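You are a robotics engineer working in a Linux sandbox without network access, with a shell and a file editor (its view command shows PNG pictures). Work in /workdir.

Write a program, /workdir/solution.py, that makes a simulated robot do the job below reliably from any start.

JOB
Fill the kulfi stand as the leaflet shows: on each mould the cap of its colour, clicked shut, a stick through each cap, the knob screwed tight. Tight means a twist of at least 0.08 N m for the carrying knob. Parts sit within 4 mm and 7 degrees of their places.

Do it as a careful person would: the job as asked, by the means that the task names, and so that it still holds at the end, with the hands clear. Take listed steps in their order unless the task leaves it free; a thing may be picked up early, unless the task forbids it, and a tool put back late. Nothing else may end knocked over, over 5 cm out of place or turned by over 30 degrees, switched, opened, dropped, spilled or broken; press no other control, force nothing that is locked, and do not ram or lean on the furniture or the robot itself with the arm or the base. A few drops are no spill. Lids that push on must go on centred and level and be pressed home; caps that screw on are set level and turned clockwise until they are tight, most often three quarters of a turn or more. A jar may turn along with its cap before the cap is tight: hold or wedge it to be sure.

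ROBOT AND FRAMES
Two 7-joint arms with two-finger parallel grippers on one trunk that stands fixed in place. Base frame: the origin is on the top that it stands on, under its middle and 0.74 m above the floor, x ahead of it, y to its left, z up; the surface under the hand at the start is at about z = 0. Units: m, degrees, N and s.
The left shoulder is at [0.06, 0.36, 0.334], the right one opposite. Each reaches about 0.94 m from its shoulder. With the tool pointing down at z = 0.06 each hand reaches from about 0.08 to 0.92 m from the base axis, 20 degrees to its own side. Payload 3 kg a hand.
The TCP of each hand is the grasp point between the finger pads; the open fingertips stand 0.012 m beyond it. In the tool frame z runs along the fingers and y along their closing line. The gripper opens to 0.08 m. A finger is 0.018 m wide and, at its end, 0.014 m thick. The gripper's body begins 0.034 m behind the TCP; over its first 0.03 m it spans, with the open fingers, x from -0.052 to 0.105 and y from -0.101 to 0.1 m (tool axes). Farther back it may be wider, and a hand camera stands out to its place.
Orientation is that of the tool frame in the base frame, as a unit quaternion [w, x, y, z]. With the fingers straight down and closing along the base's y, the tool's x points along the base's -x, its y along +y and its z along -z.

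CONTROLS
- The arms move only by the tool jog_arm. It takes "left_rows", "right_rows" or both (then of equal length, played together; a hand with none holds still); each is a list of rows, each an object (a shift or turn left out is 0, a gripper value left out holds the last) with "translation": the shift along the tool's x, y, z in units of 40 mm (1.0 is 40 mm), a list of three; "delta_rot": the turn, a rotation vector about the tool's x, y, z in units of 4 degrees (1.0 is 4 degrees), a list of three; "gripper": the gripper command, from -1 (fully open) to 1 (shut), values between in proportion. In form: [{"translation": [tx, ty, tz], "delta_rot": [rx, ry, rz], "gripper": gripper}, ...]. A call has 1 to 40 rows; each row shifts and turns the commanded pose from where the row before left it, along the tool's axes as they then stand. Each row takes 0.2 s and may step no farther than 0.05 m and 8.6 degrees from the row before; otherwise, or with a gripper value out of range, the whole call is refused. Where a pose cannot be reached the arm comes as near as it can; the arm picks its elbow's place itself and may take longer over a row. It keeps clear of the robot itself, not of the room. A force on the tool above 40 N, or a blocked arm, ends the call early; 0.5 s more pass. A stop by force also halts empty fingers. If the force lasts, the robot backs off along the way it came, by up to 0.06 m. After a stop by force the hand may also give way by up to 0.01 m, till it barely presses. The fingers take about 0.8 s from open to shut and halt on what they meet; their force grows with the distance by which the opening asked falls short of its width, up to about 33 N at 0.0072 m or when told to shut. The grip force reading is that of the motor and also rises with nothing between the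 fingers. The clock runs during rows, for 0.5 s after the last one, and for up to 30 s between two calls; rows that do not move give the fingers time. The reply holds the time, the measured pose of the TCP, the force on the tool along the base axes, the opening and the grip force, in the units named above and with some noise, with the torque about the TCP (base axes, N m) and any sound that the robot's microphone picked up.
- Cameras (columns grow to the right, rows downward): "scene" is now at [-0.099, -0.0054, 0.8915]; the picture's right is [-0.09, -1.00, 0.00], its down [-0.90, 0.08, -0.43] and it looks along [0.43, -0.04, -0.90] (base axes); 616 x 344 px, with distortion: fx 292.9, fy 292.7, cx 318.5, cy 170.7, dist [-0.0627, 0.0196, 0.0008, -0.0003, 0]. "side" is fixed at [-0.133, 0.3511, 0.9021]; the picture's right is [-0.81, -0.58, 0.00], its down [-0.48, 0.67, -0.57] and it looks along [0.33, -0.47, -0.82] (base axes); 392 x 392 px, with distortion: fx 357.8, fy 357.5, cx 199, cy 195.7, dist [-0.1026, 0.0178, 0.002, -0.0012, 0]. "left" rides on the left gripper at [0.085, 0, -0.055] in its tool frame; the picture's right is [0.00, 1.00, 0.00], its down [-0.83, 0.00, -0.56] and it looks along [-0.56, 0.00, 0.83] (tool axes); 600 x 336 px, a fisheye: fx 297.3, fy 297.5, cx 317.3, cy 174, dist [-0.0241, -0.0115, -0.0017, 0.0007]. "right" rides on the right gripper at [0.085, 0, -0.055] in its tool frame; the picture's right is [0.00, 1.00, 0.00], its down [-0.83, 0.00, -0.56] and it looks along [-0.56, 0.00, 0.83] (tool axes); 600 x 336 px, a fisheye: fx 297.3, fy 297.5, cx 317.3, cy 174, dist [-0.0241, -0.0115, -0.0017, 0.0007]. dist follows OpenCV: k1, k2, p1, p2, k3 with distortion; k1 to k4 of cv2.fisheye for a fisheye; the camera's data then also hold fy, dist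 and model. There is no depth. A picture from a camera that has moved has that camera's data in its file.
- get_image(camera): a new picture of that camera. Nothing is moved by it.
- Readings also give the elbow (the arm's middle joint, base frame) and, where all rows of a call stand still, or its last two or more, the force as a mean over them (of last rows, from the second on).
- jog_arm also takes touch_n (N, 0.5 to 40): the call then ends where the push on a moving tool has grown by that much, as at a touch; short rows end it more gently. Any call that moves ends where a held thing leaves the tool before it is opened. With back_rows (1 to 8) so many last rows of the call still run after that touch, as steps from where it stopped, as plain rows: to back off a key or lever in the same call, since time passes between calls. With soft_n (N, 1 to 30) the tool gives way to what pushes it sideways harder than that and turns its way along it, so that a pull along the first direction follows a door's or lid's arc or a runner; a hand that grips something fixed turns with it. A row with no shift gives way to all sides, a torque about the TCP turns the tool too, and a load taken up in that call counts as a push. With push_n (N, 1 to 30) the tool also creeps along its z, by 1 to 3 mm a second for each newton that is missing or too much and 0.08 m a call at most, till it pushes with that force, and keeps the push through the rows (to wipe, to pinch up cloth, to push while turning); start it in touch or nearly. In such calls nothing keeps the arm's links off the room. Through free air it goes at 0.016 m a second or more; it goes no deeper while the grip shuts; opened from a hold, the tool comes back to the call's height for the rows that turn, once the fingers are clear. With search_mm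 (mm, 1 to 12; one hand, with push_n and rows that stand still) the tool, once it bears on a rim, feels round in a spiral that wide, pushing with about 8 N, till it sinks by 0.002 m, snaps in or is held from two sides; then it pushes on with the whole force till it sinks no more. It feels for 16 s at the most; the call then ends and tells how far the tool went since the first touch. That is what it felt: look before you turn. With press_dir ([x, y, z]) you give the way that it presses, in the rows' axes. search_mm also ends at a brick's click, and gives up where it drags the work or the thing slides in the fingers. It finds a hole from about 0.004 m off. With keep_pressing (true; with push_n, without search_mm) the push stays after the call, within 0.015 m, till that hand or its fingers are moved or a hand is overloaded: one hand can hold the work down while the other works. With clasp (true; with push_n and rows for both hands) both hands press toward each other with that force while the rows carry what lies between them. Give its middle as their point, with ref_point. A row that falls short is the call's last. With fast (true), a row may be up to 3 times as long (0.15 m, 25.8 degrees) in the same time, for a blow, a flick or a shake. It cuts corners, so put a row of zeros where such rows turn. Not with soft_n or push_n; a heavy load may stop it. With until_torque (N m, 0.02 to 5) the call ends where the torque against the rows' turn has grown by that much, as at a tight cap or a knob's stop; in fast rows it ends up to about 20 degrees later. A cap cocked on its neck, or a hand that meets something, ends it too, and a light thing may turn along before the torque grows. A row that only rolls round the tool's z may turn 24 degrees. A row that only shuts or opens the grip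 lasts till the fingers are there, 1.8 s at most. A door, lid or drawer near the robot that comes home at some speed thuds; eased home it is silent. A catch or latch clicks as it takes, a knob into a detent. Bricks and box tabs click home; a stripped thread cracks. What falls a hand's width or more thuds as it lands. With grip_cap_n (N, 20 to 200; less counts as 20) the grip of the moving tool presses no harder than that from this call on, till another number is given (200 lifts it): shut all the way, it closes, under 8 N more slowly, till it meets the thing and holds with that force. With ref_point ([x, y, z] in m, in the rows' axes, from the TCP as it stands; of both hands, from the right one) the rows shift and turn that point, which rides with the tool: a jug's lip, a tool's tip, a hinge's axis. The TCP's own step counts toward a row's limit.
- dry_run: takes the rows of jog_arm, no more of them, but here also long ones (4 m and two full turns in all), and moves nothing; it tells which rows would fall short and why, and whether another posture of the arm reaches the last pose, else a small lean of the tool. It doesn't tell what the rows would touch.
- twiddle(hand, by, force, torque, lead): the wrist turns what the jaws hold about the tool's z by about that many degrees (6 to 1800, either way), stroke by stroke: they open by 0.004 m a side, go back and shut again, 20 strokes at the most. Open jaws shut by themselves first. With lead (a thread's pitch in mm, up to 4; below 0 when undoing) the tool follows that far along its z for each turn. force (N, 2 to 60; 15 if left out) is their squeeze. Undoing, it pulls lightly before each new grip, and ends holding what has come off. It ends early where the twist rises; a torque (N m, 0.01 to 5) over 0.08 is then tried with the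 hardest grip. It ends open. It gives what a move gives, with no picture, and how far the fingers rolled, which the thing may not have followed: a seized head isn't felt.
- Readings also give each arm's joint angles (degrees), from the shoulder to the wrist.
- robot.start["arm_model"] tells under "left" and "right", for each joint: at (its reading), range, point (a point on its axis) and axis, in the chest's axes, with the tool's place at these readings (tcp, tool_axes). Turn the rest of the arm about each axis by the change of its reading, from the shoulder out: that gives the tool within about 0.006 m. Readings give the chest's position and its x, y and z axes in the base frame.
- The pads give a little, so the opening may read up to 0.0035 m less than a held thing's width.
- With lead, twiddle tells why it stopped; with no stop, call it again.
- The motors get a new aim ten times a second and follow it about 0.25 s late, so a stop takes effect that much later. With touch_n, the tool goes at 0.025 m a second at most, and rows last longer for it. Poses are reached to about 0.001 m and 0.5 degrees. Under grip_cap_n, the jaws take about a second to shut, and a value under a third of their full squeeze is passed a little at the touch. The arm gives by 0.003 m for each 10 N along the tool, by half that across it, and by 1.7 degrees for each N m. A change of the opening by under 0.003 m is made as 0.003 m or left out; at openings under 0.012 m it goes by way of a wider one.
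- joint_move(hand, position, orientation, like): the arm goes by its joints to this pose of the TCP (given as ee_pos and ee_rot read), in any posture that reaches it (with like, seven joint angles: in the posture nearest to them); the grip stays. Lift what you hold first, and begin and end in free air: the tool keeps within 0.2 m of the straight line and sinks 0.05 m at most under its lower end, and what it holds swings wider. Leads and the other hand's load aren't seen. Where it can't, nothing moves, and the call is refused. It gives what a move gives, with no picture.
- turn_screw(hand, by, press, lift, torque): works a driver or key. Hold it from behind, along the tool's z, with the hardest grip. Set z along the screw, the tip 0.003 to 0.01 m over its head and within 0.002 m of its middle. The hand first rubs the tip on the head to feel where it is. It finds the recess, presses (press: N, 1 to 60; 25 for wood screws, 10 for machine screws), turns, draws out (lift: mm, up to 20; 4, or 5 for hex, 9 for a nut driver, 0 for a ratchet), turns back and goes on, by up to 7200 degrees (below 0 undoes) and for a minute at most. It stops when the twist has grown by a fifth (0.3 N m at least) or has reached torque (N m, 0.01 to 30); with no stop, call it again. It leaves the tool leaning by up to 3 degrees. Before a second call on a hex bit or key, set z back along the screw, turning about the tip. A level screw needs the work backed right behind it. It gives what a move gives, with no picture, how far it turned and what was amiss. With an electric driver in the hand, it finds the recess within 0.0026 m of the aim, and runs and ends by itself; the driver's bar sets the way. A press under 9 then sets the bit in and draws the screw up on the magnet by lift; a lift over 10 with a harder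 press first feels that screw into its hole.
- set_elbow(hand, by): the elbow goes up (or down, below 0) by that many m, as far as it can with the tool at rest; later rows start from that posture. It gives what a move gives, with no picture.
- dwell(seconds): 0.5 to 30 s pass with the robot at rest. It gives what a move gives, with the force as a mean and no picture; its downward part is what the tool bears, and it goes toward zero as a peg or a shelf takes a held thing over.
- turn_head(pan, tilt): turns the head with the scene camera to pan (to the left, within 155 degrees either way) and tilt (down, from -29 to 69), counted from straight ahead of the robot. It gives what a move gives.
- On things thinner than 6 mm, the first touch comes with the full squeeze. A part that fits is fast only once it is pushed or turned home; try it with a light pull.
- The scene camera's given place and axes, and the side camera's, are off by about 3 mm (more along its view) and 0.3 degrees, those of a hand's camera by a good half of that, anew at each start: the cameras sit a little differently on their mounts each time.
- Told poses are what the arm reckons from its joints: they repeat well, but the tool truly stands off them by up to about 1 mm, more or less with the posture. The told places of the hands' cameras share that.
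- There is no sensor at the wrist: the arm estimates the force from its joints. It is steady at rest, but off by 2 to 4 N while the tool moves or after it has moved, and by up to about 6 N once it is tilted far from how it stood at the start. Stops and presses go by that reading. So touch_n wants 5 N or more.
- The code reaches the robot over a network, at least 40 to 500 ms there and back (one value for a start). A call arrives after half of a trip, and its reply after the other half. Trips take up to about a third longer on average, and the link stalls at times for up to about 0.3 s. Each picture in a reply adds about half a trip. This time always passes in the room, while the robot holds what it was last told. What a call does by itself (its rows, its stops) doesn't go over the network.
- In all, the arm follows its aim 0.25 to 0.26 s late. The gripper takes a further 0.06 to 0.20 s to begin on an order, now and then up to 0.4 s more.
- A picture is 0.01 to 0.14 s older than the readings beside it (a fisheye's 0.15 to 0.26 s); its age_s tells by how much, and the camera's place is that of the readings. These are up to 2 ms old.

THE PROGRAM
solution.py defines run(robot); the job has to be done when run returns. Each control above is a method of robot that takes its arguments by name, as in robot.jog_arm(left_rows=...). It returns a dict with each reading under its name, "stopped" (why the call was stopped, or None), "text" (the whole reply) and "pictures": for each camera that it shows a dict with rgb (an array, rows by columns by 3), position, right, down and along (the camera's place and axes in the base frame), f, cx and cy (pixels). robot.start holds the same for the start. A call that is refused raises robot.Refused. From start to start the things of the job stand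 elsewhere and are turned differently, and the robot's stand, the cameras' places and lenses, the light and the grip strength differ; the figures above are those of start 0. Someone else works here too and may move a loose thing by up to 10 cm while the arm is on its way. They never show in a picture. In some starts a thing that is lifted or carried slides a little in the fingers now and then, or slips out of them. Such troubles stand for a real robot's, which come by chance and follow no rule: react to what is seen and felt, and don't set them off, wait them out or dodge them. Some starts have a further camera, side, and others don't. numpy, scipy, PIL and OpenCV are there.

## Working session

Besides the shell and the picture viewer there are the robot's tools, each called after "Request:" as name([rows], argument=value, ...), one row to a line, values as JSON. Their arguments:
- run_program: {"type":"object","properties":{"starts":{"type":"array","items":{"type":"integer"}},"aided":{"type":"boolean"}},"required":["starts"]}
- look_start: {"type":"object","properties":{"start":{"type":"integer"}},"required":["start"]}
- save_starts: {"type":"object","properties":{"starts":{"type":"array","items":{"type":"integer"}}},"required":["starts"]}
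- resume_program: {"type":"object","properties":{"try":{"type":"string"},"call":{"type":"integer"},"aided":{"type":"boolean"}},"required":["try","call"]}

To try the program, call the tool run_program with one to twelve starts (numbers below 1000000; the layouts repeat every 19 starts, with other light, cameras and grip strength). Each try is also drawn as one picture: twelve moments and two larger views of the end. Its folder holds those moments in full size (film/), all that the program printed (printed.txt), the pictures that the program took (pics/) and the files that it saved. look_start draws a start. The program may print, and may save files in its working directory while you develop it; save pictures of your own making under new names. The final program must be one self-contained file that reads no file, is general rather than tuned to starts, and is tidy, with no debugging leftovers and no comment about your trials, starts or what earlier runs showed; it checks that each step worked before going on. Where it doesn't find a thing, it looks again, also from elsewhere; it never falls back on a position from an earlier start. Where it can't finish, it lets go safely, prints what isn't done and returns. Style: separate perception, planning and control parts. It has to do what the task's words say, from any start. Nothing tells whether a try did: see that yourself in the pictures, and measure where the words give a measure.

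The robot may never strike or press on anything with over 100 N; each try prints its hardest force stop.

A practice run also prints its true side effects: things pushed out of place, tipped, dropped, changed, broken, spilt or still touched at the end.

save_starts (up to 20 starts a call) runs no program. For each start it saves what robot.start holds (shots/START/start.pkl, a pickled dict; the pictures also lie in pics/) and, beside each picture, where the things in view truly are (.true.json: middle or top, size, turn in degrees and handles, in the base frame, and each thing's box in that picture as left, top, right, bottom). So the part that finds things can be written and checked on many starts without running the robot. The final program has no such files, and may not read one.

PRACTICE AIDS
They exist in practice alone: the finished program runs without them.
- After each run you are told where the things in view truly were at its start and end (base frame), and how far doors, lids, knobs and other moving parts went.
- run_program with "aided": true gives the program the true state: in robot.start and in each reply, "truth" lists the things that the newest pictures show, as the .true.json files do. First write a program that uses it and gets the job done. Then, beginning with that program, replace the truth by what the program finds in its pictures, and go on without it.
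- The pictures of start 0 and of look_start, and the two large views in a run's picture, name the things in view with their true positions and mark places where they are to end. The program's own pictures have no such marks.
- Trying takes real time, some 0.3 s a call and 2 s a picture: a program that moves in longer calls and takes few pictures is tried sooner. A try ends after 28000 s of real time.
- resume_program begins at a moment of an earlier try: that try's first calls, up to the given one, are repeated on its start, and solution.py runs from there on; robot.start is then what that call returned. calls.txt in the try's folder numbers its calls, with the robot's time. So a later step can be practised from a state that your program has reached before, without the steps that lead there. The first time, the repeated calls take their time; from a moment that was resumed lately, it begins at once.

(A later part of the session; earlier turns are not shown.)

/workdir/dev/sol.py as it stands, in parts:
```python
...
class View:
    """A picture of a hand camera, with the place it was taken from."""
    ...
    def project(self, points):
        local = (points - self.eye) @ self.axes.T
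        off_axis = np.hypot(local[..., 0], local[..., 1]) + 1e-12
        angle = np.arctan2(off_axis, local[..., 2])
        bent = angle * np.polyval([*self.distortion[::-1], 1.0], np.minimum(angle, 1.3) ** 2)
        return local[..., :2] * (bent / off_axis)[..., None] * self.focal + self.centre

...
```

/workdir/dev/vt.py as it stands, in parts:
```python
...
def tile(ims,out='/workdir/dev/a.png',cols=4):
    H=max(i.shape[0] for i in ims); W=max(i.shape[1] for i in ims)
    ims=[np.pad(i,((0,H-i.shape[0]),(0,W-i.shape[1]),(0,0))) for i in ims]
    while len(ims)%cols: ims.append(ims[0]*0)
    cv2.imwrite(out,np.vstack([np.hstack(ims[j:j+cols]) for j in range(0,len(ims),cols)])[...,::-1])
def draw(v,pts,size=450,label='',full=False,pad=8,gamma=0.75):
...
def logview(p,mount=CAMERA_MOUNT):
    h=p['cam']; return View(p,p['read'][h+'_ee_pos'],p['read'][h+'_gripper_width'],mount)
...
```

```bash
cd /workdir; cat dev/build.sh dev/harness.py dev/vt.py dev/tab2.py dev/t3.py dev/c1.py
```

```text
#!/bin/bash
# usage: build.sh [extra dev files]   (no args: clean final build)
cd /workdir; cat src/[a-z]_*.py "$@" > solution.py; python3 -c "import ast;ast.parse(open('solution.py').read())"


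# ---- development harness ----
import pickle, time as _time
np.set_printoptions(precision=4, suppress=True, linewidth=220)
LOG=[]; TAG=['']
_look=Hand.look; _call=Hand.call
def look(self):
    v=_look(self); p=dict(self.readings['pictures'][self.side]); p['cam']=self.side; p['mount']=self.mount
    import sys
    f=sys._getframe(1); p['tag']=TAG[0]+' '+f.f_code.co_name+'<'+f.f_back.f_code.co_name
    p['read']={k:x for k,x in self.readings.items() if k not in('pictures','arm_model','text')}; LOG.append(p); v.index=len(LOG)-1
    TRACE.write(f'   picture {len(LOG)-1} {p["tag"]}\n'); return v
TRACE=open('trace.txt','w',buffering=1); NCALL=[0]
def call(self,control,**a):
    try: r=_call(self,control,**a)
    except Trouble as t:
        TRACE.write(f'REFUSED {control} {t}\n'); raise
    NCALL[0]+=1
    if control not in('dwell','get_image') or r.get('heard'):
        extra=[l[:150] for l in r['text'].split('\n') if not l.startswith(('left_','right_','time_s','chest','head','left joints','right joints'))]
        opt={k:(len(x) if k.endswith('rows') else x) for k,x in a.items() if k not in('hand','position','orientation','like')}
        dq=np.abs(self.posture-a['like']).max().round(1) if 'like' in a else ''
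        TRACE.write(f"{NCALL[0]} t{r.get('time_s')} {self.side[0]} {control} {opt} {self.pose.round(4)} F{self.reading('ft_force')} w{self.opening} q{self.posture.round().astype(int).tolist()} {dq} {extra or ''}\n")
    return r
Hand.look=look; Hand.call=call
def savelog(): pickle.dump(LOG,open('log.pkl','wb'))
import sys,pickle,glob,json,time
import numpy as np
np.set_printoptions(precision=4,suppress=True,linewidth=200)
src=''.join(open(f).read() for f in sorted(glob.glob('/workdir/src/[a-z]_*.py')))
open('/workdir/dev/sol.py','w').write(src)
sys.path.insert(0,'/workdir/dev')
from sol import *
import sol
def tile(ims,out='/workdir/dev/a.png',cols=4):
    H=max(i.shape[0] for i in ims); W=max(i.shape[1] for i in ims)
    ims=[np.pad(i,((0,H-i.shape[0]),(0,W-i.shape[1]),(0,0))) for i in ims]
    while len(ims)%cols: ims.append(ims[0]*0)
    cv2.imwrite(out,np.vstack([np.hstack(ims[j:j+cols]) for j in range(0,len(ims),cols)])[...,::-1])
def draw(v,pts,size=450,label='',full=False,pad=8,gamma=0.75):
    if not isinstance(pts,list): pts=[pts]
    uv=[v.project(p) for p in pts if len(p)]; H,W=v.rgb.shape[:2]
    if full or not uv: lo,hi=np.array([0,0]),np.array([W,H])
    else:
        a=np.vstack(uv); lo=np.clip(a.min(0)-pad,0,[W-8,H-8]).astype(int); hi=np.clip(a.max(0)+pad,lo+8,[W,H]).astype(int)
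    z=size/max(hi-lo); im=(255*(v.rgb[lo[1]:hi[1],lo[0]:hi[0]]/255)**gamma).astype(np.uint8); im=cv2.resize(im,None,fx=z,fy=z,interpolation=cv2.INTER_CUBIC)
    for u,c in zip(uv,[(255,0,0),(0,255,255),(255,0,255),(0,255,0),(255,128,0)]*20):
        for q in (u-lo+0.5)*z-0.5: cv2.circle(im,(int(round(q[0])),int(round(q[1]))),1,c,-1)
    im=np.ascontiguousarray(im[::-1,::-1]); cv2.putText(im,label,(3,14),0,0.45,(255,255,0),1); return im
def logview(p,mount=CAMERA_MOUNT):
    h=p['cam']; return View(p,p['read'][h+'_ee_pos'],p['read'][h+'_gripper_width'],mount)
def startview(S,h,mount=CAMERA_MOUNT): return View(S['pictures'][h],S[h+'_ee_pos'],0.08,mount)
import pickle,json,glob,numpy as np
def things(s):
    T={}
    st=[]
    for f in glob.glob(f'shots/{s}/pics/*.true.json'):
        for t in json.load(open(f))['things']:
            if 'stick' in t['name']:
                if t['centre'][:2] not in st: st.append(t['centre'][:2])
            else: T[t['name'].split()[0]]=t
    return T,sorted(st,key=lambda p:-p[1])
if __name__=='__main__':
  for k in range(19):
    for s in (k,k+19):
        S=pickle.load(open(f'shots/{s}/start.pkl','rb')); T,st=things(s)
        f=lambda n: ('%4d,%4d'%tuple(np.round(np.array(T[n]['centre'][:2])*1000)) if n in T else '   ?,   ?')
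        print('%2d'%s,f('kulfi'),'%5d'%T['kulfi']['yaw'] if 'kulfi' in T else '',' | '.join(f(n) for n in('mango','pista','rose','malai','jamun','yellow','green','pink','white','purple')),len(st),np.round(S['chest position'],3),'side' in S['pictures'])
from vt import *
from tab2 import things
def cols(T,st,skip):
    c=[]
    for n,t in T.items():
        if n==skip: continue
        x,y=t['centre'][:2]
        if n=='kulfi': c+=[(x,y,0.006,0.147),(x,y,0.09,0.113)]
        else: c.append((x,y,t['size'][0]/2,t['foot_top_z'][1]))
    return c+[(x,y,0.005,0.144) for x,y in st]
names=dict(mango=0,pista=1,rose=2,malai=3,jamun=4,yellow=0,green=1,pink=2,white=3,purple=4)
for s in map(int,sys.argv[1:]):
    S=pickle.load(open(f'shots/{s}/start.pkl','rb')); T,st=things(s)
    print(s,[np.round(S[h+'_ee_pos'],2) for h in HANDS])
    arms={h:Arm(S['arm_model'][h],np.array(S['chest position'])) for h in HANDS}
    sx,sy=T['kulfi']['centre'][:2]; d=(T['kulfi']['yaw']-90-180+36)%72-36
    for n,k in names.items():
        t=time.time(); mould=T[n]['size'][2]>0.05; x,y=T[n]['centre'][:2]; z=T[n]['foot_top_z'][0]+(0.079 if mould else 0.0145); C=cols(T,st,n)
        a=d+72*k; ring=np.array([sx,sy])-0.064*np.array([np.cos(np.radians(a)),np.sin(np.radians(a))])
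        out=[]
        for h in HANDS:
          for pitch in (0,15,-15):
            poses=np.array([[x,y,z+(0.002 if pitch else 0),yaw,pitch] for yaw in range(-180,180,15)],float)
            cl=hand_clearance(poses,0.07,C); poses=poses[cl>0.006]
            if not len(poses): continue
            ends=np.array([[*ring,0.091 if mould else 0.1045,a+dv,pitch] for dv in(0,-18,18)])
            def onward(q,p):
                up=at_height(p,0.26 if mould else 0.2); q,c=arms[h].follow(q,p,up,C); return plan_carries(arms[h],q,up,ends,np.array([0,.3,.3]),C)[1]
            pl=plan_approaches(h,arms[h],poses,np.zeros(len(poses)),C,onward)
            if pl: out.append('%s p%d yaw%d c%.2f n%d %s'%(h[0],pitch,pl[0].pose[3],pl[0].cost,len(pl),pl[0].posture.round().astype(int).tolist() if pitch==0 else ''))
            if pl and pl[0].cost<1: break
        print('  %-7s r %.3f %.3f'%(n,np.hypot(x-.06,y-.36),np.hypot(x-.06,y+.36)),'%.1fs'%(time.time()-t),' | '.join(out))
def run(robot):
    R=dict(robot.start); H={h:Hand(robot,h,R) for h in HANDS}
    for h,o in(('left','right'),('right','left')): H[h].arm.neighbours+=H[o].arm.capsules(PARKED)
    try:
        for h in HANDS:
            H[h].mount=find_mount(View(robot.start['pictures'][h],R[h+'_ee_pos'],0.08,CAMERA_MOUNT))[0]
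        for h in HANDS: H[h].move(at_height(H[h].pose,0.36))
        for h in HANDS:
            nb=H[h].arm.neighbours; H[h].arm.neighbours=[HEAD_POLE]; H[h].travel(PARKED); H[h].arm.neighbours=nb
        for h,sg in(('left',1),('right',-1)):
            hand=H[h]; TAG[0]='park'; hand.look()
            for y in(0.27,0.02):
                poses=np.array([[0.33,sg*y,0.33,0,29.]])
                q,_=hand.arm.postures_at(poses); c=hand.arm.strain(q)+awkwardness(q); print(h,q[c.argmin()].round(),c.min())
                hand.travel(q[c.argmin()]); TAG[0]='survey'; hand.look()
            hand.travel(PARKED)
    finally: savelog()
```

```bash
cd /workdir; cat dev/c2.py; ls runs/012_start0 runs/012_start0/film; cat runs/012_start0/trace.txt | head -40; python3 - <<'E'
import pickle,numpy as np
L=pickle.load(open('runs/012_start0/log.pkl','rb'))
for i,p in enumerate(L): print(i,p.get('cam'),np.round(p['position'],3),np.round(p['along'],2),p['rgb'].shape)
E
```

```text
def run(robot):
    R=dict(robot.start); H={h:Hand(robot,h,R) for h in HANDS}
    try:
        for h,sg in(('left',1),('right',-1)):
            hand=H[h]; hand.move(at_height(hand.pose,0.33))
            poses=np.array([[0.33,sg*0.27,0.3,0,29.]])
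            q,_=hand.arm.postures_at(poses); c=hand.arm.strain(q)+awkwardness(q); hand.travel(q[c.argmin()])
        for pan,tilt in((0,0),(45,5),(90,20),(150,25),(-45,5),(-90,20),(-150,25)):
            r=robot.turn_head(pan=pan,tilt=tilt); robot.dwell(seconds=0.5); p=dict(robot.get_image(camera='scene')['pictures']['scene']); p['cam']='scene'; LOG.append(p)
        for h,sg in(('left',1),('right',-1)):
            hand=H[h]; hand.move([0.45,sg*0.15,0.3,0,0]); hand.move([0.45,sg*0.15,0.3,sg*50,-55]); hand.look(); hand.move([0.45,sg*0.15,0.3,0,0]); hand.move([0.33,sg*0.27,0.3,0,29.])
    finally: savelog()
runs/012_start0:
calls.txt
film
film.png
log.pkl
pics
printed.txt
solution.py
trace.txt

runs/012_start0/film:
00_0s.png
01_6s.png
02_9s.png
03_12s.png
04_15s.png
05_18s.png
06_25s.png
07_28s.png
08_34s.png
09_40s.png
10_46s.png
11_48s.png
1 t1.3 l jog_arm {'left_rows': 1} [ 0.669   0.0107  0.33   -0.      0.    ] F[ 0.3 -0.4  0.3] w0.0799 q[25, 29, 7, 79, -3, 73, 32]  
2 t4.1 l joint_move {} [ 0.3294  0.2697  0.3    -0.111  28.851 ] F[ 0.5 -1.1 -1.4] w0.0799 q[14, -26, 0, 148, 6, 87, 12] 0.3 
3 t4.8 r jog_arm {'right_rows': 1} [ 0.3842 -0.3821  0.3301 -0.2294  0.2294] F[-0.8 -1.2 -0.6] w0.0799 q[-4, -41, 0, 156, 0, 65, -4]  
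4 t6.3 r joint_move {} [ 0.3303 -0.2697  0.3001 -0.0539 28.8224] F[ 3.1 -0.9  1.4] w0.0799 q[13, -26, 0, 148, 7, 87, 12] 0.6 
5 t30.1 l jog_arm {'left_rows': 6} [0.4501 0.1501 0.3003 0.2287 0.2287] F[0.9 0.4 0.6] w0.0799 q[17, -16, 11, 141, 3, 55, 26]  
6 t32.7 l jog_arm {'left_rows': 10} [  0.4508   0.1499   0.3006  49.9837 -55.1575] F[-0.6 -1.1 -0.6] w0.0799 q[-24, -28, 67, 145, -37, 54, 115]  
   picture 7  run<<module>
9 t36.5 l jog_arm {'left_rows': 10} [ 0.4491  0.1498  0.2993 -0.1137  0.2287] F[0.  0.4 0.6] w0.0799 q[16, -16, 12, 141, 4, 55, 25]  
10 t38.3 l jog_arm {'left_rows': 6} [ 0.3304  0.2697  0.3014  0.2762 28.7108] F[ 0.3 -1.1 -1.7] w0.0799 q[12, -27, 1, 148, 7, 87, 12]  
11 t40.1 r jog_arm {'right_rows': 6} [ 0.4502 -0.1491  0.3003  0.3441  0.3441] F[-0.8 -1.5  1.2] w0.0799 q[17, -16, 11, 140, 4, 56, 25]  
12 t42.7 r jog_arm {'right_rows': 10} [  0.4498  -0.1507   0.3003 -50.2336 -55.0677] F[-0.1 -3.3  2.4] w0.0799 q[-24, -28, 67, 145, -37, 54, 115]  
   picture 8  run<<module>
15 t46.5 r jog_arm {'right_rows': 10} [ 0.4496 -0.1503  0.3001 -0.2292  0.    ] F[-0.9 -0.1  0. ] w0.0799 q[16, -16, 12, 141, 4, 55, 25]  
16 t48.3 r jog_arm {'right_rows': 6} [ 0.3308 -0.2695  0.3005  0.0246 29.0729] F[ 1.7 -0.7  0. ] w0.0799 q[12, -26, 1, 148, 7, 87, 11]  
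0 scene [-0.07  -0.     0.987] [ 1. -0.  0.] (344, 616, 3)
1 scene [-0.095  0.065  0.979] [ 0.71  0.7  -0.09] (344, 616, 3)
2 scene [-0.16   0.093  0.955] [-0.    0.94 -0.34] (344, 616, 3)
3 scene [-0.24   0.046  0.947] [-0.78  0.45 -0.42] (344, 616, 3)
4 scene [-0.095 -0.065  0.979] [ 0.7  -0.7  -0.09] (344, 616, 3)
5 scene [-0.16  -0.093  0.955] [ 0.   -0.94 -0.34] (344, 616, 3)
6 scene [-0.24  -0.046  0.947] [-0.78 -0.45 -0.42] (344, 616, 3)
7 left [0.39  0.078 0.264] [ 0.65  0.76 -0.01] (336, 600, 3)
8 right [ 0.389 -0.078  0.26 ] [ 0.64 -0.77 -0.01] (336, 600, 3)
```

```bash
cd /workdir; cat dev/cam.py; cat runs/011_start0/trace.txt; python3 dev/tab2.py | head -40
```

```text
import numpy as np, cv2, pickle
class View:
    def __init__(s,p):
        s.rgb=np.asarray(p['rgb']); s.pos=np.array(p['position'],float); s.R=np.array([p['right'],p['down'],p['along']],float)
        s.f=np.array([p['f'],p.get('fy',p['f'])]); s.c=np.array([p['cx'],p['cy']]); s.k=np.array(p['dist']); s.fish=p['model']=='fisheye'
    def project(s,P):
        C=(np.asarray(P,float)-s.pos)@s.R.T
        if s.fish:
            r=np.hypot(C[...,0],C[...,1])+1e-12; t=np.arctan2(r,C[...,2]); t2=t*t; k=s.k
            d=t*(1+t2*(k[0]+t2*(k[1]+t2*(k[2]+t2*k[3]))))
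            return C[...,:2]*(d/r)[...,None]*s.f+s.c
        x,y=C[...,0]/C[...,2],C[...,1]/C[...,2]; r2=x*x+y*y; k1,k2,p1,p2,k3=s.k; g=1+r2*(k1+r2*(k2+r2*k3))
        return np.stack([x*g+2*p1*x*y+p2*(r2+2*x*x),y*g+p1*(r2+2*y*y)+2*p2*x*y],-1)*s.f+s.c
    def sample(s,P):
        uv=s.project(P).astype(np.float32); return cv2.remap(s.rgb,uv[...,0],uv[...,1],cv2.INTER_CUBIC)
def grid(im,xs,ys,step=10):
    im=im.copy()
    for a,ax in((xs,0),(ys,1)):
        mm=a*1000
        for v in range(int(np.ceil(mm.min()/step))*step,int(mm.max())+1,step):
            i=int(np.argmin(abs(mm-v)))
            if ax==0: im[::3,i]=(255,0,0); cv2.putText(im,str(v),(i+2,12),0,0.4,(255,255,0),1)
            else: im[i,::3]=(255,0,0); cv2.putText(im,str(v),(2,i-2),0,0.4,(255,255,0),1)
    return im
def side(v,c,w,z0,z1,res):
    d=np.array(c)-v.pos[:2]; d/=np.linalg.norm(d); t=np.array([d[1],-d[0]])
    xs=np.arange(-w,w,res); zs=np.arange(z1,z0,-res); X,Z=np.meshgrid(xs,zs)
    return grid(v.sample(np.stack([c[0]+X*t[0],c[1]+X*t[1],Z],-1)),xs,zs)
def top(v,c,w,z,res):
    xs=np.arange(w,-w,-res); Y,X=np.meshgrid(xs,xs)
    return grid(v.sample(np.stack([c[0]+X,c[1]+Y,0*X+z],-1)),xs,xs)
def tile(ims,out,cols):
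    H=max(i.shape[0] for i in ims); W=max(i.shape[1] for i in ims)
    ims=[np.pad(i,((0,H-i.shape[0]),(0,W-i.shape[1]),(0,0))) for i in ims]
    while len(ims)%cols: ims.append(ims[0]*0)
    cv2.imwrite(out,np.vstack([np.hstack(ims[j:j+cols]) for j in range(0,len(ims),cols)])[...,::-1])
1 t1.2 l jog_arm {'left_rows': 2} [ 0.6685  0.0107  0.3603 -0.      0.    ] F[ 0.  -0.2  0.7] w0.0799 q[25, 28, 7, 75, -3, 77, 32]  
2 t2.2 r jog_arm {'right_rows': 2} [ 0.384  -0.3823  0.3598 -0.2294  0.2294] F[-0.4 -1.8  0.6] w0.0799 q[-4, -42, 0, 153, 0, 70, -4]  
3 t4.3 l joint_move {} [ 0.4866  0.477   0.6539 -1.898  -6.4747] F[-4.1 -0.9  1.3] w0.0799 q[4, -17, -16, 89, 0, 102, -14] 8.3 ['stops so far: 1, the hardest at 180 N', 'stopped (left hand): the force on the tool passed its limit at 180 N (the readings are from after the stop); the commanded pose is now the measured on']
 0  342, -79  -169  303, 115 |  443, 275 |  378, 185 |  448, 115 |  164, 201 |  337,-384 |  248,-400 |  331,-299 |  243,-315 |  264,-483 5 [-0.     0.     0.334] True
19  342, -79  -169  303, 115 |  443, 275 |  378, 185 |  448, 115 |  164, 201 |  337,-383 |  248,-399 |  332,-298 |  243,-314 |  264,-483 5 [ 0.    -0.     0.334] True
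 1  401,   2  -172  303, 215 |  443, 375 |  378, 285 |  401, 177 |  162, 248 |  346,-276 |  256,-274 |  359,-192 |  269,-189 |  254,-359 5 [ 0.    -0.     0.334] True
20  401,   2  -172  303, 215 |  443, 375 |  378, 285 |  401, 177 |  162, 248 |  346,-276 |  256,-273 |  359,-192 |  269,-189 |  254,-359 5 [0.    0.    0.334] True
 2  367, -92   163  280, 112 |  408, 282 |  349, 187 |  410, 126 |  219, 290 |  351,-373 |  261,-377 |  356,-288 |  266,-292 |  265,-462 5 [ 0.    -0.     0.334] True
21  367, -92   163  280, 112 |  408, 282 |  349, 187 |  410, 126 |  219, 290 |  351,-373 |  261,-377 |  356,-288 |  266,-292 |  265,-462 5 [-0.     0.     0.334] True
 3  401, -57   -78  288, 137 |  419, 304 |  359, 211 |  425, 135 |  289, 252 |  362,-341 |  272,-349 |  364,-256 |  274,-264 |  279,-434 5 [-0.     0.     0.334] True
22  401, -57   -78  288, 137 |  419, 304 |  359, 211 |  425, 135 |  289, 252 |  361,-341 |  272,-349 |  364,-256 |  274,-264 |  279,-434 5 [0.    0.    0.334] True
 4  422,  33   -87  287, 214 |  430, 371 |  363, 283 |  471, 219 |  241, 395 |  357,-257 |  268,-266 |  359,-172 |  269,-181 |  276,-351 5 [-0.     0.     0.334] True
23  422,  33   -87  287, 214 |  430, 371 |  363, 283 |  471, 219 |  241, 395 |  357,-257 |  268,-266 |  359,-172 |  269,-181 |  276,-351 5 [-0.     0.     0.334] True
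 5  423,  21   101  299, 209 |  432, 375 |  371, 282 |  476, 178 |  258, 427 |  336,-276 |  246,-281 |  342,-191 |  252,-196 |  251,-366 5 [-0.     0.     0.334] True
24  423,  21   101  299, 209 |  432, 375 |  371, 282 |  476, 178 |  258, 427 |  336,-276 |  246,-281 |  342,-191 |  252,-196 |  251,-366 5 [ 0.    -0.     0.334] True
 6  387,  16   117  303, 215 |  443, 375 |  378, 285 |  403, 185 |  243, 376 |  333,-293 |  246,-314 |  322,-208 |  235,-230 |  266,-397 5 [ 0.    -0.     0.334] True
25  387,  16   117  303, 215 |  443, 375 |  378, 285 |  403, 185 |  243, 376 |  333,-293 |  246,-314 |  322,-208 |  235,-230 |  266,-397 5 [-0.     0.     0.334] True
 7  341, 105   -25  280, 324 |  427, 478 |  358, 391 |  469, 291 |  324, 457 |  334,-176 |  244,-178 |  341, -91 |  251, -93 |  247,-263 5 [ 0.    -0.     0.334] True
26  341, 105   -25  280, 324 |  427, 478 |  358, 391 |  469, 291 |  324, 457 |  334,-176 |  244,-178 |  341, -91 |  251, -93 |  247,-263 5 [0.    0.    0.334] True
 8  405, -61   -94  303, 165 |  443, 325 |  378, 235 |  460, 137 |  179, 206 |  349,-336 |  259,-348 |  348,-251 |  258,-263 |  270,-432 5 [ 0.    -0.     0.334] True
27  405, -61   -94  303, 165 |  443, 325 |  378, 235 |  460, 137 |  179, 206 |  348,-337 |  259,-348 |  348,-251 |  258,-263 |  270,-432 5 [0.    0.    0.334] True
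 9  421,   8   -83  296, 194 |  428, 361 |  367, 267 |  461, 167 |  241, 344 |  323,-273 |  235,-289 |  319,-188 |  230,-204 |  249,-373 5 [-0.    -0.     0.334] True
28  421,   8   -83  296, 194 |  428, 361 |  367, 267 |  461, 167 |  241, 344 |  323,-273 |  235,-289 |  319,-188 |  230,-204 |  249,-373 5 [-0.    -0.     0.334] True
10  340, 108   -16  253, 315 |  393, 475 |  328, 385 |  451, 319 |  271, 413 |  306,-168 |  217,-175 |  310, -83 |  220, -90 |  223,-259 5 [-0.     0.     0.334] True
29  340, 108   -16  253, 315 |  393, 475 |  328, 385 |  451, 319 |  271, 413 |  306,-168 |  217,-175 |  310, -83 |  220, -90 |  223,-260 5 [ 0.    -0.     0.334] True
11  392,  26   103  303, 215 |  443, 375 |  378, 285 |  447, 222 |  246, 353 |  331,-266 |  242,-276 |  332,-180 |  242,-190 |  251,-360 5 [-0.    -0.     0.334] True
30  392,  26   103  303, 215 |  443, 375 |  378, 285 |  447, 222 |  246, 353 |  331,-266 |  242,-276 |  332,-180 |  242,-190 |  251,-360 5 [ 0.    -0.     0.334] True
12  340,  64   -70  303, 265 |  443, 425 |  378, 335 |  463, 255 |  321, 473 |  322,-221 |  232,-225 |  328,-136 |  238,-140 |  236,-310 5 [-0.     0.     0.334] True
31  340,  64   -70  303, 265 |  443, 425 |  378, 335 |  463, 255 |  321, 473 |  322,-221 |  232,-225 |  328,-136 |  238,-140 |  236,-310 5 [-0.     0.     0.334] True
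13  405,  63    72  293, 273 |  425, 440 |  364, 347 |  413, 265 |  321, 409 |  362,-220 |  272,-227 |  365,-135 |  275,-142 |  279,-312 5 [0.    0.    0.334] True
32  405,  63    72  293, 273 |  425, 440 |  364, 347 |  413, 265 |  321, 409 |  362,-220 |  272,-227 |  365,-135 |  275,-142 |  279,-312 5 [0.    0.    0.334] True
14  334, -91    -5  292, 123 |  425, 288 |  364, 196 |  439,  85 |  231, 268 |  324,-365 |  235,-379 |  321,-280 |  232,-294 |  248,-463 5 [ 0.    -0.     0.334] True
33  334, -91    -5  292, 123 |  425, 288 |  364, 196 |  439,  85 |  231, 268 |  324,-365 |  235,-379 |  321,-280 |  232,-294 |  248,-463 5 [ 0.    -0.     0.334] True
15  406, -55   -88  284, 154 |  430, 308 |  362, 221 |  468, 104 |  235, 315 |  362,-338 |  271,-341 |  368,-253 |  278,-256 |  275,-426 5 [ 0.    -0.     0.334] True
34  406, -55   -88  284, 154 |  430, 309 |  362, 221 |  468, 104 |  235, 315 |  362,-338 |  272,-341 |  368,-253 |  278,-256 |  275,-426 5 [-0.     0.     0.334] True
16  352, 122    -4  283, 310 |  422, 471 |  358, 380 |  400, 322 |  265, 429 |  331,-170 |  242,-184 |  327, -85 |  238, -99 |  256,-268 5 [0.    0.    0.334] True
35  352, 122    -4  283, 310 |  422, 471 |  358, 380 |  400, 322 |  265, 429 |  331,-170 |  242,-184 |  327, -85 |  238, -99 |  256,-268 5 [0.    0.    0.334] True
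17  352,   0  -110  300, 218 |  437, 381 |  373, 290 |  401, 184 |  247, 351 |  340,-286 |  251,-294 |  342,-200 |  252,-209 |  259,-379 5 [-0.     0.     0.334] True
36  352,   0  -110  300, 218 |  437, 381 |  373, 290 |  401, 184 |  247, 351 |  340,-286 |  251,-294 |  342,-200 |  252,-209 |  259,-379 5 [ 0.    -0.     0.334] True
18  403, -86  -122  303, 115 |  443, 275 |  378, 185 |  463, 105 |  118, 175 |  334,-379 |  244,-379 |  344,-295 |  254,-295 |  244,-465 5 [0.    0.    0.334] True
37  403, -86  -122  303, 115 |  443, 275 |  378, 185 |  463, 105 |  118, 176 |  334,-379 |  244,-379 |  344,-295 |  254,-295 |  245,-464 5 [ 0.    -0.     0.334] True
```

```bash
cd /workdir; python3 - <<'E'
import pickle,numpy as np,cv2
L=pickle.load(open('runs/012_start0/log.pkl','rb'))
a=cv2.resize(np.asarray(L[1]['rgb']),None,fx=2,fy=2,interpolation=cv2.INTER_CUBIC)
b=cv2.resize(np.asarray(L[7]['rgb']),None,fx=2,fy=2,interpolation=cv2.INTER_CUBIC)
b=np.pad(b,((0,0),(0,a.shape[1]-b.shape[1]),(0,0)))
cv2.imwrite('dev/a.png',np.vstack([a,b])[...,::-1])
E
grep -h "stopped" runs/011_start*/trace.txt | cut -c1-200
```

```text
3 t4.3 l joint_move {} [ 0.4866  0.477   0.6539 -1.898  -6.4747] F[-4.1 -0.9  1.3] w0.0799 q[4, -17, -16, 89, 0, 102, -14] 8.3 ['stops so far: 1, the hardest at 180 N', 'stopped (left hand): the force
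3 t3.9 l joint_move {} [ 0.485   0.4614  0.6378 -1.6524 -6.9527] F[-2.9  0.2  0.4] w0.0799 q[5, -19, -16, 94, 0, 99, -12] 8.5 ['stops so far: 1, the hardest at 172 N', 'stopped (left hand): the force 
3 t4.4 l joint_move {} [ 0.4809  0.4671  0.6472 -4.6331 -4.3012] F[0.9 2.5 0.3] w0.08 q[4, -17, -16, 89, 1, 104, -16] 8.2 ['stops so far: 1, the hardest at 202 N', 'stopped (left hand): the force on t
3 t4.8 l joint_move {} [ 0.4867  0.4759  0.6534 -1.8746 -6.9594] F[ 2.1 -0.3 -2.2] w0.0801 q[4, -17, -17, 89, 1, 101, -14] 8.0 ['stops so far: 1, the hardest at 207 N', 'stopped (left hand): the force
3 t4.6 l joint_move {} [ 0.4655  0.4847  0.6539 -2.7646 -7.82  ] F[ 7.5 -5.4 -3.9] w0.08 q[4, -21, -18, 93, 1, 101, -15] 4.8 ['stops so far: 1, the hardest at 98 N', 'stopped (left hand): the force on
```

View /workdir/dev/a.png

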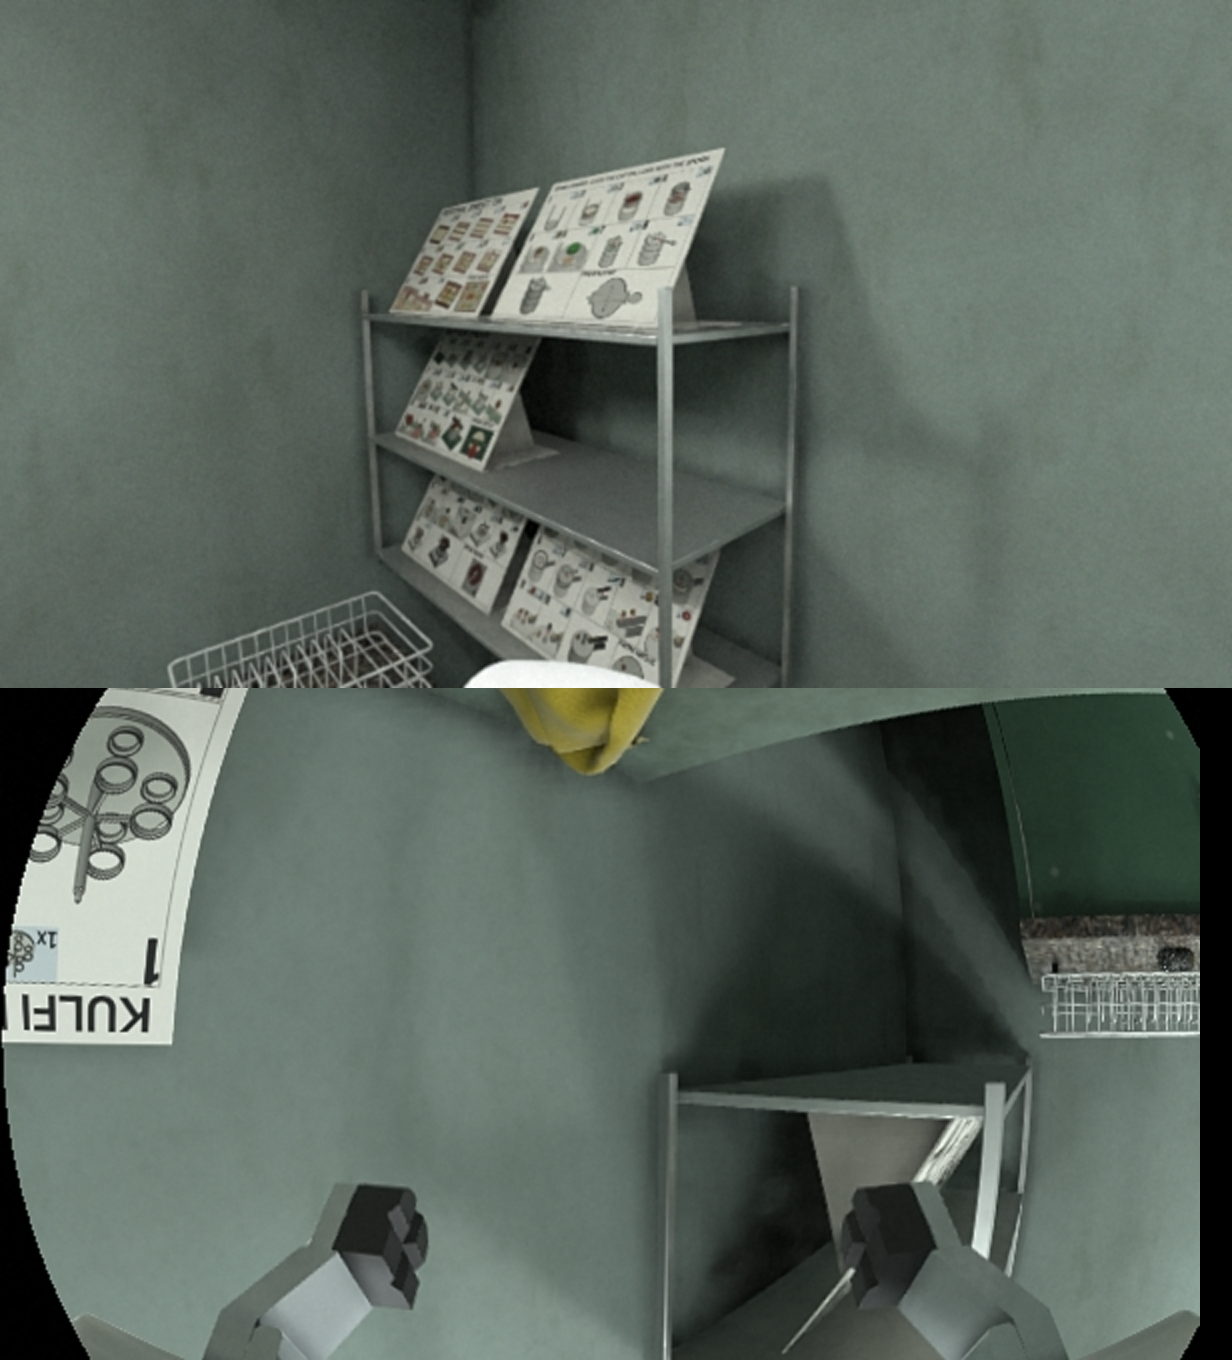

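```bash
cd /workdir; python3 - <<'E'
import pickle,numpy as np,sys
sys.path.insert(0,'dev'); from cam import View
from scipy.optimize import least_squares
L=pickle.load(open('runs/012_start0/log.pkl','rb')); A=View(L[1]); B=View(L[7])
for n,a,a2,b,b2 in(('front',(665,290),(666,680),(995,397),(985,560)),('back',(795,288),(785,680),(670,387),(665,660))):
    f=lambda p: np.r_[A.project([p[0],p[1],p[2]])-np.array(a)/2,A.project([p[0],p[1],p[3]])-np.array(a2)/2,B.project([p[0],p[1],p[4]])-np.array(b)/2,B.project([p[0],p[1],p[5]])-np.array(b2)/2]
    r=least_squares(f,[0.6,0.6,0.9,0.4,0.3,0.5]); print(n,r.x.round(3),r.fun.round(1))
E
```

```text
front [0.43  0.538 0.98  0.477 0.293 0.419] [ 0.8  0.  -0.8 -0.   1.2  0.  -1.2 -0.2]
back [0.737 0.54  0.984 0.319 0.294 0.591] [ 0.4  0.  -0.5 -0.   0.   0.  -0.1 -0. ]
```

```bash
cd /workdir/dev; cat > t6.py <<'E'
from vt import *
ims=[]
for s in (1,5,7,10):
    L=pickle.load(open(f'../runs/011_start{s}/log.pkl','rb'))
    for i in (1,5,4):
        v=logview(L[i]); ims.append(draw(v,[],600,f'{s} {i}',full=True,gamma=1))
tile(ims,cols=3)
E
python3 t6.py
```

```text
(no output)
```

View /workdir/dev/a.png

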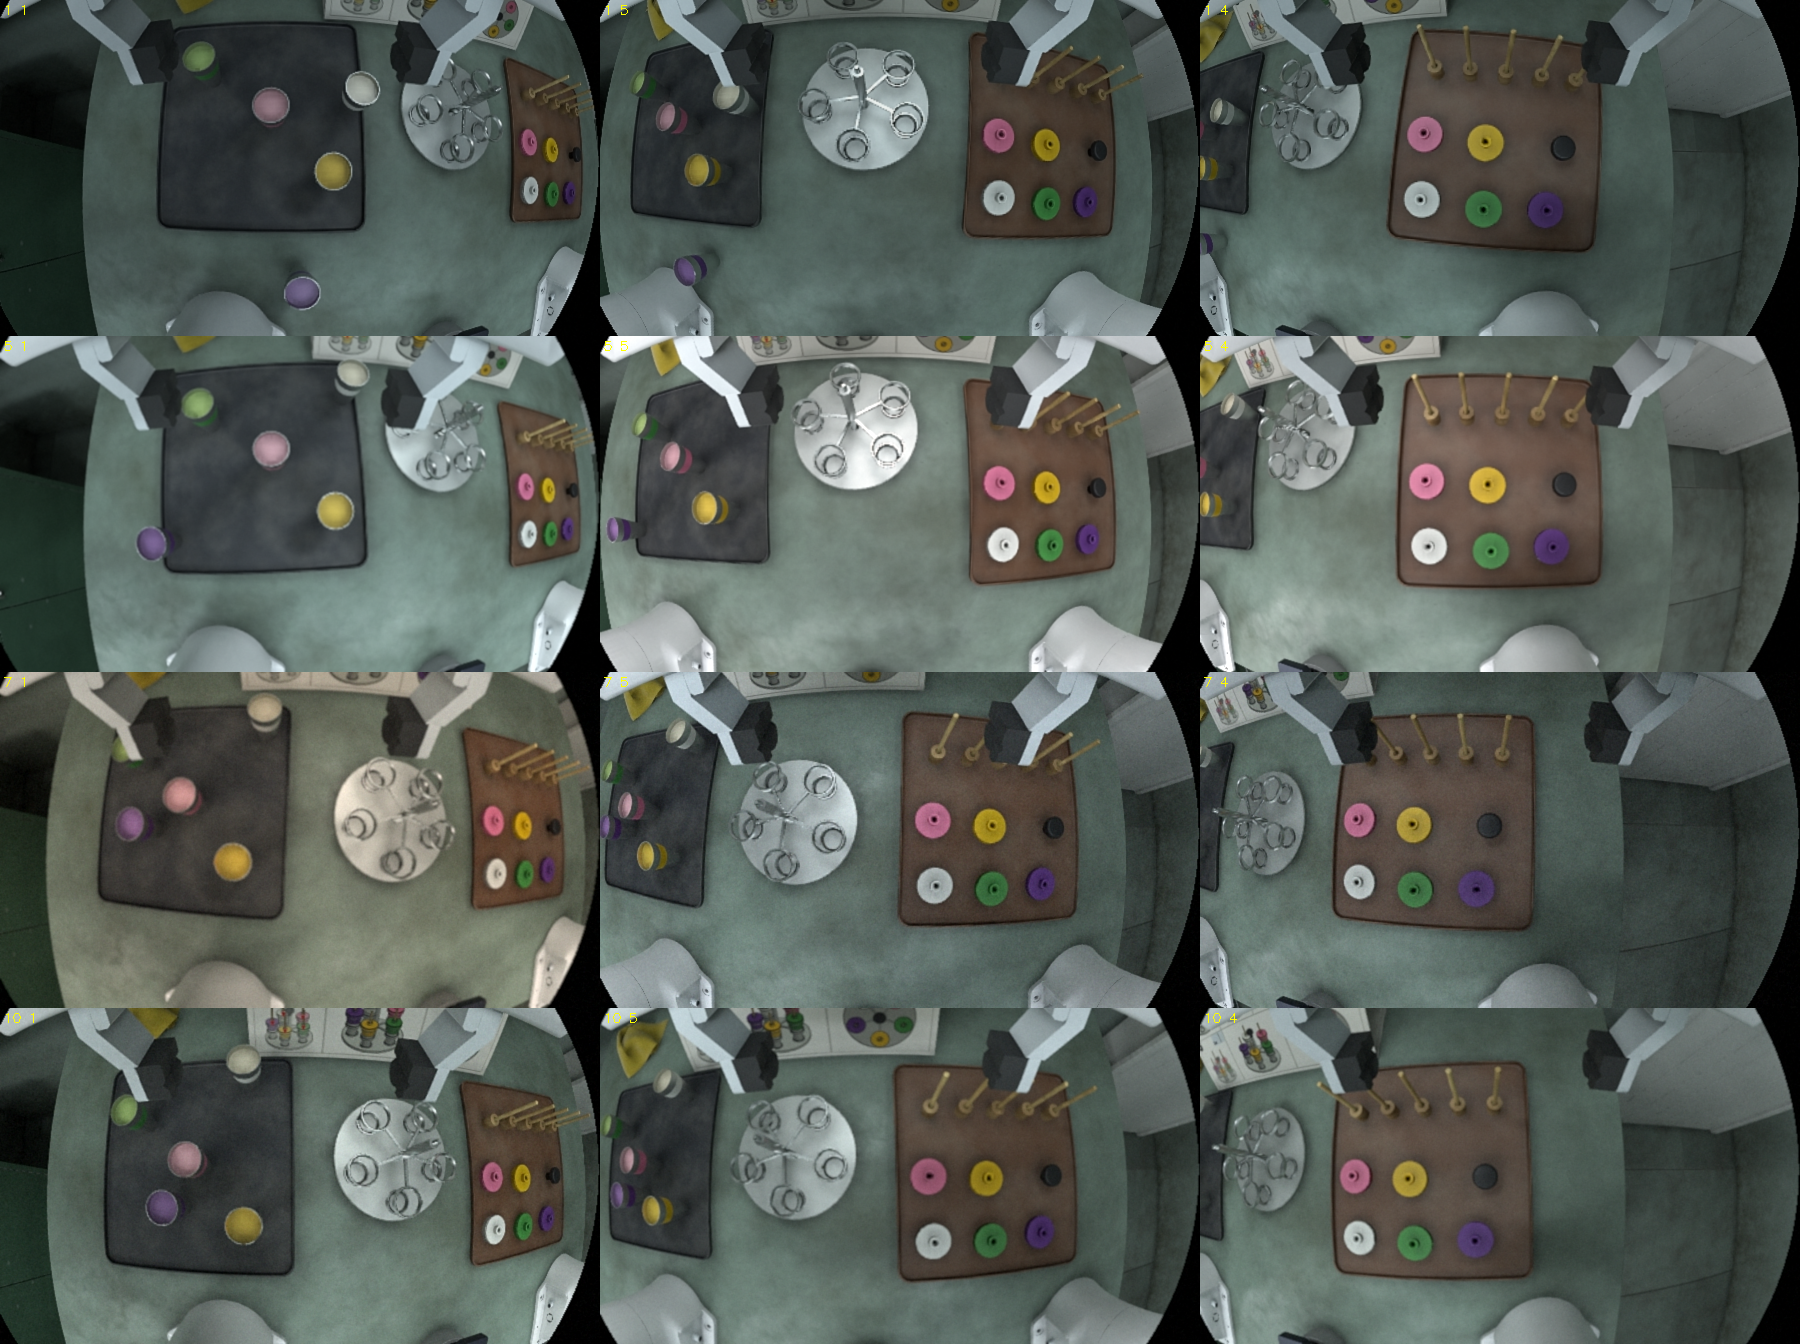

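```bash
cd /workdir/dev; cat > t7.py <<'E'
from vt import *
for r in ('006','007','008','009'):
    L=pickle.load(open(f'../runs/{r}_start0/log.pkl','rb'))
    for i,p in enumerate(L):
        h=p['cam']; print(r,i,h,p.get('tag'),np.round(p['read'].get(h+'_ee_pos',0),3),p['read'].get(h+'_gripper_width'),len(p['read'].get('truth',[])))
L=pickle.load(open(f'../runs/011_start1/log.pkl','rb'))
for t in L[5]['read']['truth']: print(t)
E
python3 t7.py | cut -c1-260
```

```text
006 0 left survey [0.4   0.2   0.299] 0.0799 16
006 1 left stand [ 0.312 -0.079  0.19 ] 0.0799 16
006 2 left stand [ 0.342 -0.049  0.19 ] 0.0799 16
006 3 left stand [ 0.372 -0.079  0.19 ] 0.0799 16
006 4 left stand [ 0.342 -0.019  0.27 ] 0.0799 16
006 5 left stand [0.342 0.041 0.191] 0.0799 16
006 6 left mould [0.303 0.115 0.19 ] 0.0799 16
006 7 left mould [0.303 0.115 0.126] 0.0799 16
006 8 left mould [0.303 0.115 0.125] 0.0799 16
006 9 left mould [0.271 0.115 0.124] 0.0799 16
006 10 left mould [0.269 0.099 0.1  ] 0.0799 16
006 11 left survey [0.401 0.35  0.301] 0.0799 16
006 12 right survey [ 0.36 -0.2   0.3 ] 0.0799 16
006 13 right stand [ 0.311 -0.078  0.189] 0.0799 16
006 14 right stand [ 0.342 -0.109  0.191] 0.0799 16
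006 15 right stand [ 0.372 -0.079  0.189] 0.0799 16
006 16 right stand [ 0.342 -0.139  0.27 ] 0.0799 16
006 17 right stand [ 0.341 -0.19   0.13 ] 0.0799 16
006 18 right stand [ 0.342 -0.199  0.22 ] 0.0799 16
006 19 right stick [ 0.42  -0.389  0.22 ] 0.0799 16
006 20 right stick [ 0.43  -0.39   0.171] 0.0799 16
006 21 right stick [ 0.439 -0.391  0.169] 0.0799 16
006 22 right knob [ 0.351 -0.48   0.18 ] 0.0799 16
006 23 right knob [ 0.345 -0.48   0.09 ] 0.0799 16
006 24 right knob [ 0.345 -0.481  0.06 ] 0.0799 16
006 25 right knob [ 0.33 -0.48  0.09] 0.0799 16
006 26 right cap [ 0.336 -0.384  0.1  ] 0.0799 16
006 27 right cap [ 0.335 -0.385  0.06 ] 0.0799 16
006 28 right cap [ 0.331 -0.384  0.075] 0.0799 16
006 29 right knob [ 0.327 -0.458  0.154] 0.0799 16
006 30 right knob [ 0.326 -0.46   0.15 ] 0.0799 16
007 0 left  [0.303 0.115 0.083] 0.0422 16
007 1 left  [ 0.278 -0.07   0.15 ] 0.0422 16
007 2 left  [ 0.278 -0.071  0.091] 0.0422 16
007 3 left  [ 0.279 -0.07   0.2  ] 0.0603 16
007 4 right  [ 0.336 -0.384  0.061] 0.0799 16
007 5 right  [ 0.337 -0.384  0.019] 0.0496 16
007 6 right  [ 0.278 -0.07   0.135] 0.0496 16
007 7 right  [ 0.278 -0.07   0.114] 0.0496 16
007 8 right  [ 0.28  -0.069  0.098] 0.0485 16
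007 9 right  [ 0.278 -0.071  0.19 ] 0.0707 16
007 10 right  [ 0.348 -0.487  0.071] 0.0707 16
007 11 right  [ 0.347 -0.487  0.028] 0.0322 16
007 12 right  [ 0.342 -0.079  0.19 ] 0.0322 16
007 13 right  [ 0.342 -0.079  0.172] 0.0322 16
007 14 right  [ 0.342 -0.079  0.169] 0.0004 16
007 15 right  [ 0.342 -0.079  0.169] 0.0004 16
007 16 right  [ 0.342 -0.079  0.169] 0.0004 16
007 17 right  [ 0.342 -0.078  0.213] 0.0596 16
007 18 right  [ 0.34  -0.079  0.214] 0.0296 16
007 19 right  [ 0.34  -0.079  0.213] 0.0 16
007 20 right  [ 0.274 -0.048  0.27 ] 0.0 16
007 21 right  [ 0.237 -0.047  0.253] 0.0 16
007 22 right  [ 0.215 -0.052  0.2  ] 0.0 16
007 23 right  [ 0.215 -0.052  0.201] 0.03 16
008 0 right  [ 0.342 -0.078  0.18 ] 0.0322 16
008 1 right  [ 0.341 -0.078  0.172] 0.0322 16
008 2 right  [ 0.344 -0.081  0.166] 0.0322 16
008 3 right  [ 0.341 -0.082  0.166] 0.0322 16
008 4 right  [ 0.343 -0.077  0.165] 0.0322 16
008 5 right  [ 0.345 -0.081  0.165] 0.0503 16
008 6 right  [ 0.345 -0.082  0.165] 0.0496 16
008 7 right  [ 0.345 -0.082  0.164] 0.0503 16
008 8 right  [ 0.345 -0.082  0.164] 0.0503 16
008 9 right  [ 0.342 -0.078  0.23 ] 0.0607 16
008 10 right  [ 0.432 -0.341  0.17 ] 0.0303 16
008 11 right  [ 0.432 -0.341  0.138] 0.0052 16
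008 12 right  [ 0.278 -0.068  0.26 ] 0.0052 16
008 13 right  [ 0.279 -0.068  0.248] 0.0052 16
008 14 right  [ 0.279 -0.069  0.247] 0.0052 16
008 15 right  [ 0.278 -0.068  0.24 ] 0.0303 16
009 0 right  [ 0.346 -0.082  0.163] 0.0503 16
009 1 right  [ 0.344 -0.082  0.163] 0.0503 16
009 2 right  [ 0.344 -0.082  0.163] 0.0503 16
009 3 right  [ 0.346 -0.082  0.23 ] 0.0596 16
009 4 right  [ 0.432 -0.341  0.17 ] 0.0296 16
009 5 right  [ 0.433 -0.341  0.138] 0.0052 16
009 6 right  [ 0.282 -0.077  0.26 ] 0.0052 16
009 7 right  [ 0.282 -0.077  0.221] 0.0052 16
009 8 right  [ 0.282 -0.077  0.2  ] 0.0052 16
009 9 right  [ 0.282 -0.077  0.18 ] 0.0052 16
009 10 right  [ 0.282 -0.077  0.16 ] 0.0052 16
009 11 right  [ 0.282 -0.077  0.151] 0.0052 16
009 12 right  [ 0.282 -0.077  0.151] 0.0052 16
009 13 right  [ 0.282 -0.077  0.24 ] 0.03 16
{'name': 'kulfi stand', 'centre': [0.401, 0.002, 0.074], 'size': [0.184, 0.184, 0.147], 'yaw': -172.0, 'tilt': 0, 'foot_top_z': [0.0, 0.147]}
{'name': 'mango mould', 'centre': [0.303, 0.215, 0.048], 'size': [0.042, 0.042, 0.088], 'yaw': -90.0, 'tilt': 0, 'foot_top_z': [0.004, 0.092]}
{'name': 'bamboo stick', 'centre': [0.453, -0.205, 0.074], 'size': [0.006, 0.006, 0.14], 'yaw': -95.0, 'tilt': 0, 'foot_top_z': [0.004, 0.144]}
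{'name': 'pista mould', 'centre': [0.443, 0.375, 0.048], 'size': [0.042, 0.042, 0.088], 'yaw': -90.0, 'tilt': 0, 'foot_top_z': [0.004, 0.092]}
{'name': 'bamboo stick', 'centre': [0.449, -0.255, 0.074], 'size': [0.006, 0.006, 0.14], 'yaw': -95.0, 'tilt': 0, 'foot_top_z': [0.004, 0.144]}
{'name': 'rose mould', 'centre': [0.378, 0.285, 0.048], 'size': [0.042, 0.042, 0.088], 'yaw': -90.0, 'tilt': 0, 'foot_top_z': [0.004, 0.092]}
{'name': 'bamboo stick', 'centre': [0.444, -0.305, 0.074], 'size': [0.006, 0.006, 0.14], 'yaw': -95.0, 'tilt': 0, 'foot_top_z': [0.004, 0.144]}
{'name': 'malai mould', 'centre': [0.401, 0.177, 0.048], 'size': [0.042, 0.042, 0.088], 'yaw': 103.0, 'tilt': 0, 'foot_top_z': [0.004, 0.092]}
{'name': 'bamboo stick', 'centre': [0.44, -0.355, 0.074], 'size': [0.006, 0.006, 0.14], 'yaw': -95.0, 'tilt': 0, 'foot_top_z': [0.004, 0.144]}
{'name': 'jamun mould', 'centre': [0.162, 0.248, 0.044], 'size': [0.042, 0.042, 0.088], 'yaw': -23.0, 'tilt': 0, 'foot_top_z': [0.0, 0.088]}
{'name': 'bamboo stick', 'centre': [0.435, -0.405, 0.074], 'size': [0.006, 0.006, 0.14], 'yaw': -95.0, 'tilt': 0, 'foot_top_z': [0.004, 0.144]}
{'name': 'yellow mould cap', 'centre': [0.346, -0.276, 0.016], 'size': [0.05, 0.05, 0.023], 'yaw': -95.0, 'tilt': 0, 'foot_top_z': [0.004, 0.027]}
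{'name': 'green mould cap', 'centre': [0.256, -0.274, 0.016], 'size': [0.05, 0.05, 0.023], 'yaw': -95.0, 'tilt': 0, 'foot_top_z': [0.004, 0.027]}
{'name': 'pink mould cap', 'centre': [0.359, -0.192, 0.016], 'size': [0.05, 0.05, 0.023], 'yaw': -95.0, 'tilt': 0, 'foot_top_z': [0.004, 0.027]}
{'name': 'white mould cap', 'centre': [0.269, -0.189, 0.016], 'size': [0.05, 0.05, 0.023], 'yaw': -95.0, 'tilt': 0, 'foot_top_z': [0.004, 0.027]}
{'name': 'purple mould cap', 'centre': [0.254, -0.359, 0.016], 'size': [0.05, 0.05, 0.023], 'yaw': -95.0, 'tilt': 0, 'foot_top_z': [0.004, 0.027]}
```

```bash
cd /workdir/dev; cat > t7.py <<'E'
from vt import *
LL={r:pickle.load(open(f'../runs/{r}_start0/log.pkl','rb')) for r in ('006','007','008','009')}
ims=[]
for r,i in (('006',1),('006',7),('007',1),('007',4),('007',6),('007',9),('007',10),('007',12),('009',4),('009',6),('009',11),('009',13)):
    v=logview(LL[r][i]); ims.append(draw(v,[],600,f'{r} {i}',full=True,gamma=0.9))
tile(ims,cols=3)
E
python3 t7.py | cut -c1-260
```

```text
(no output)
```

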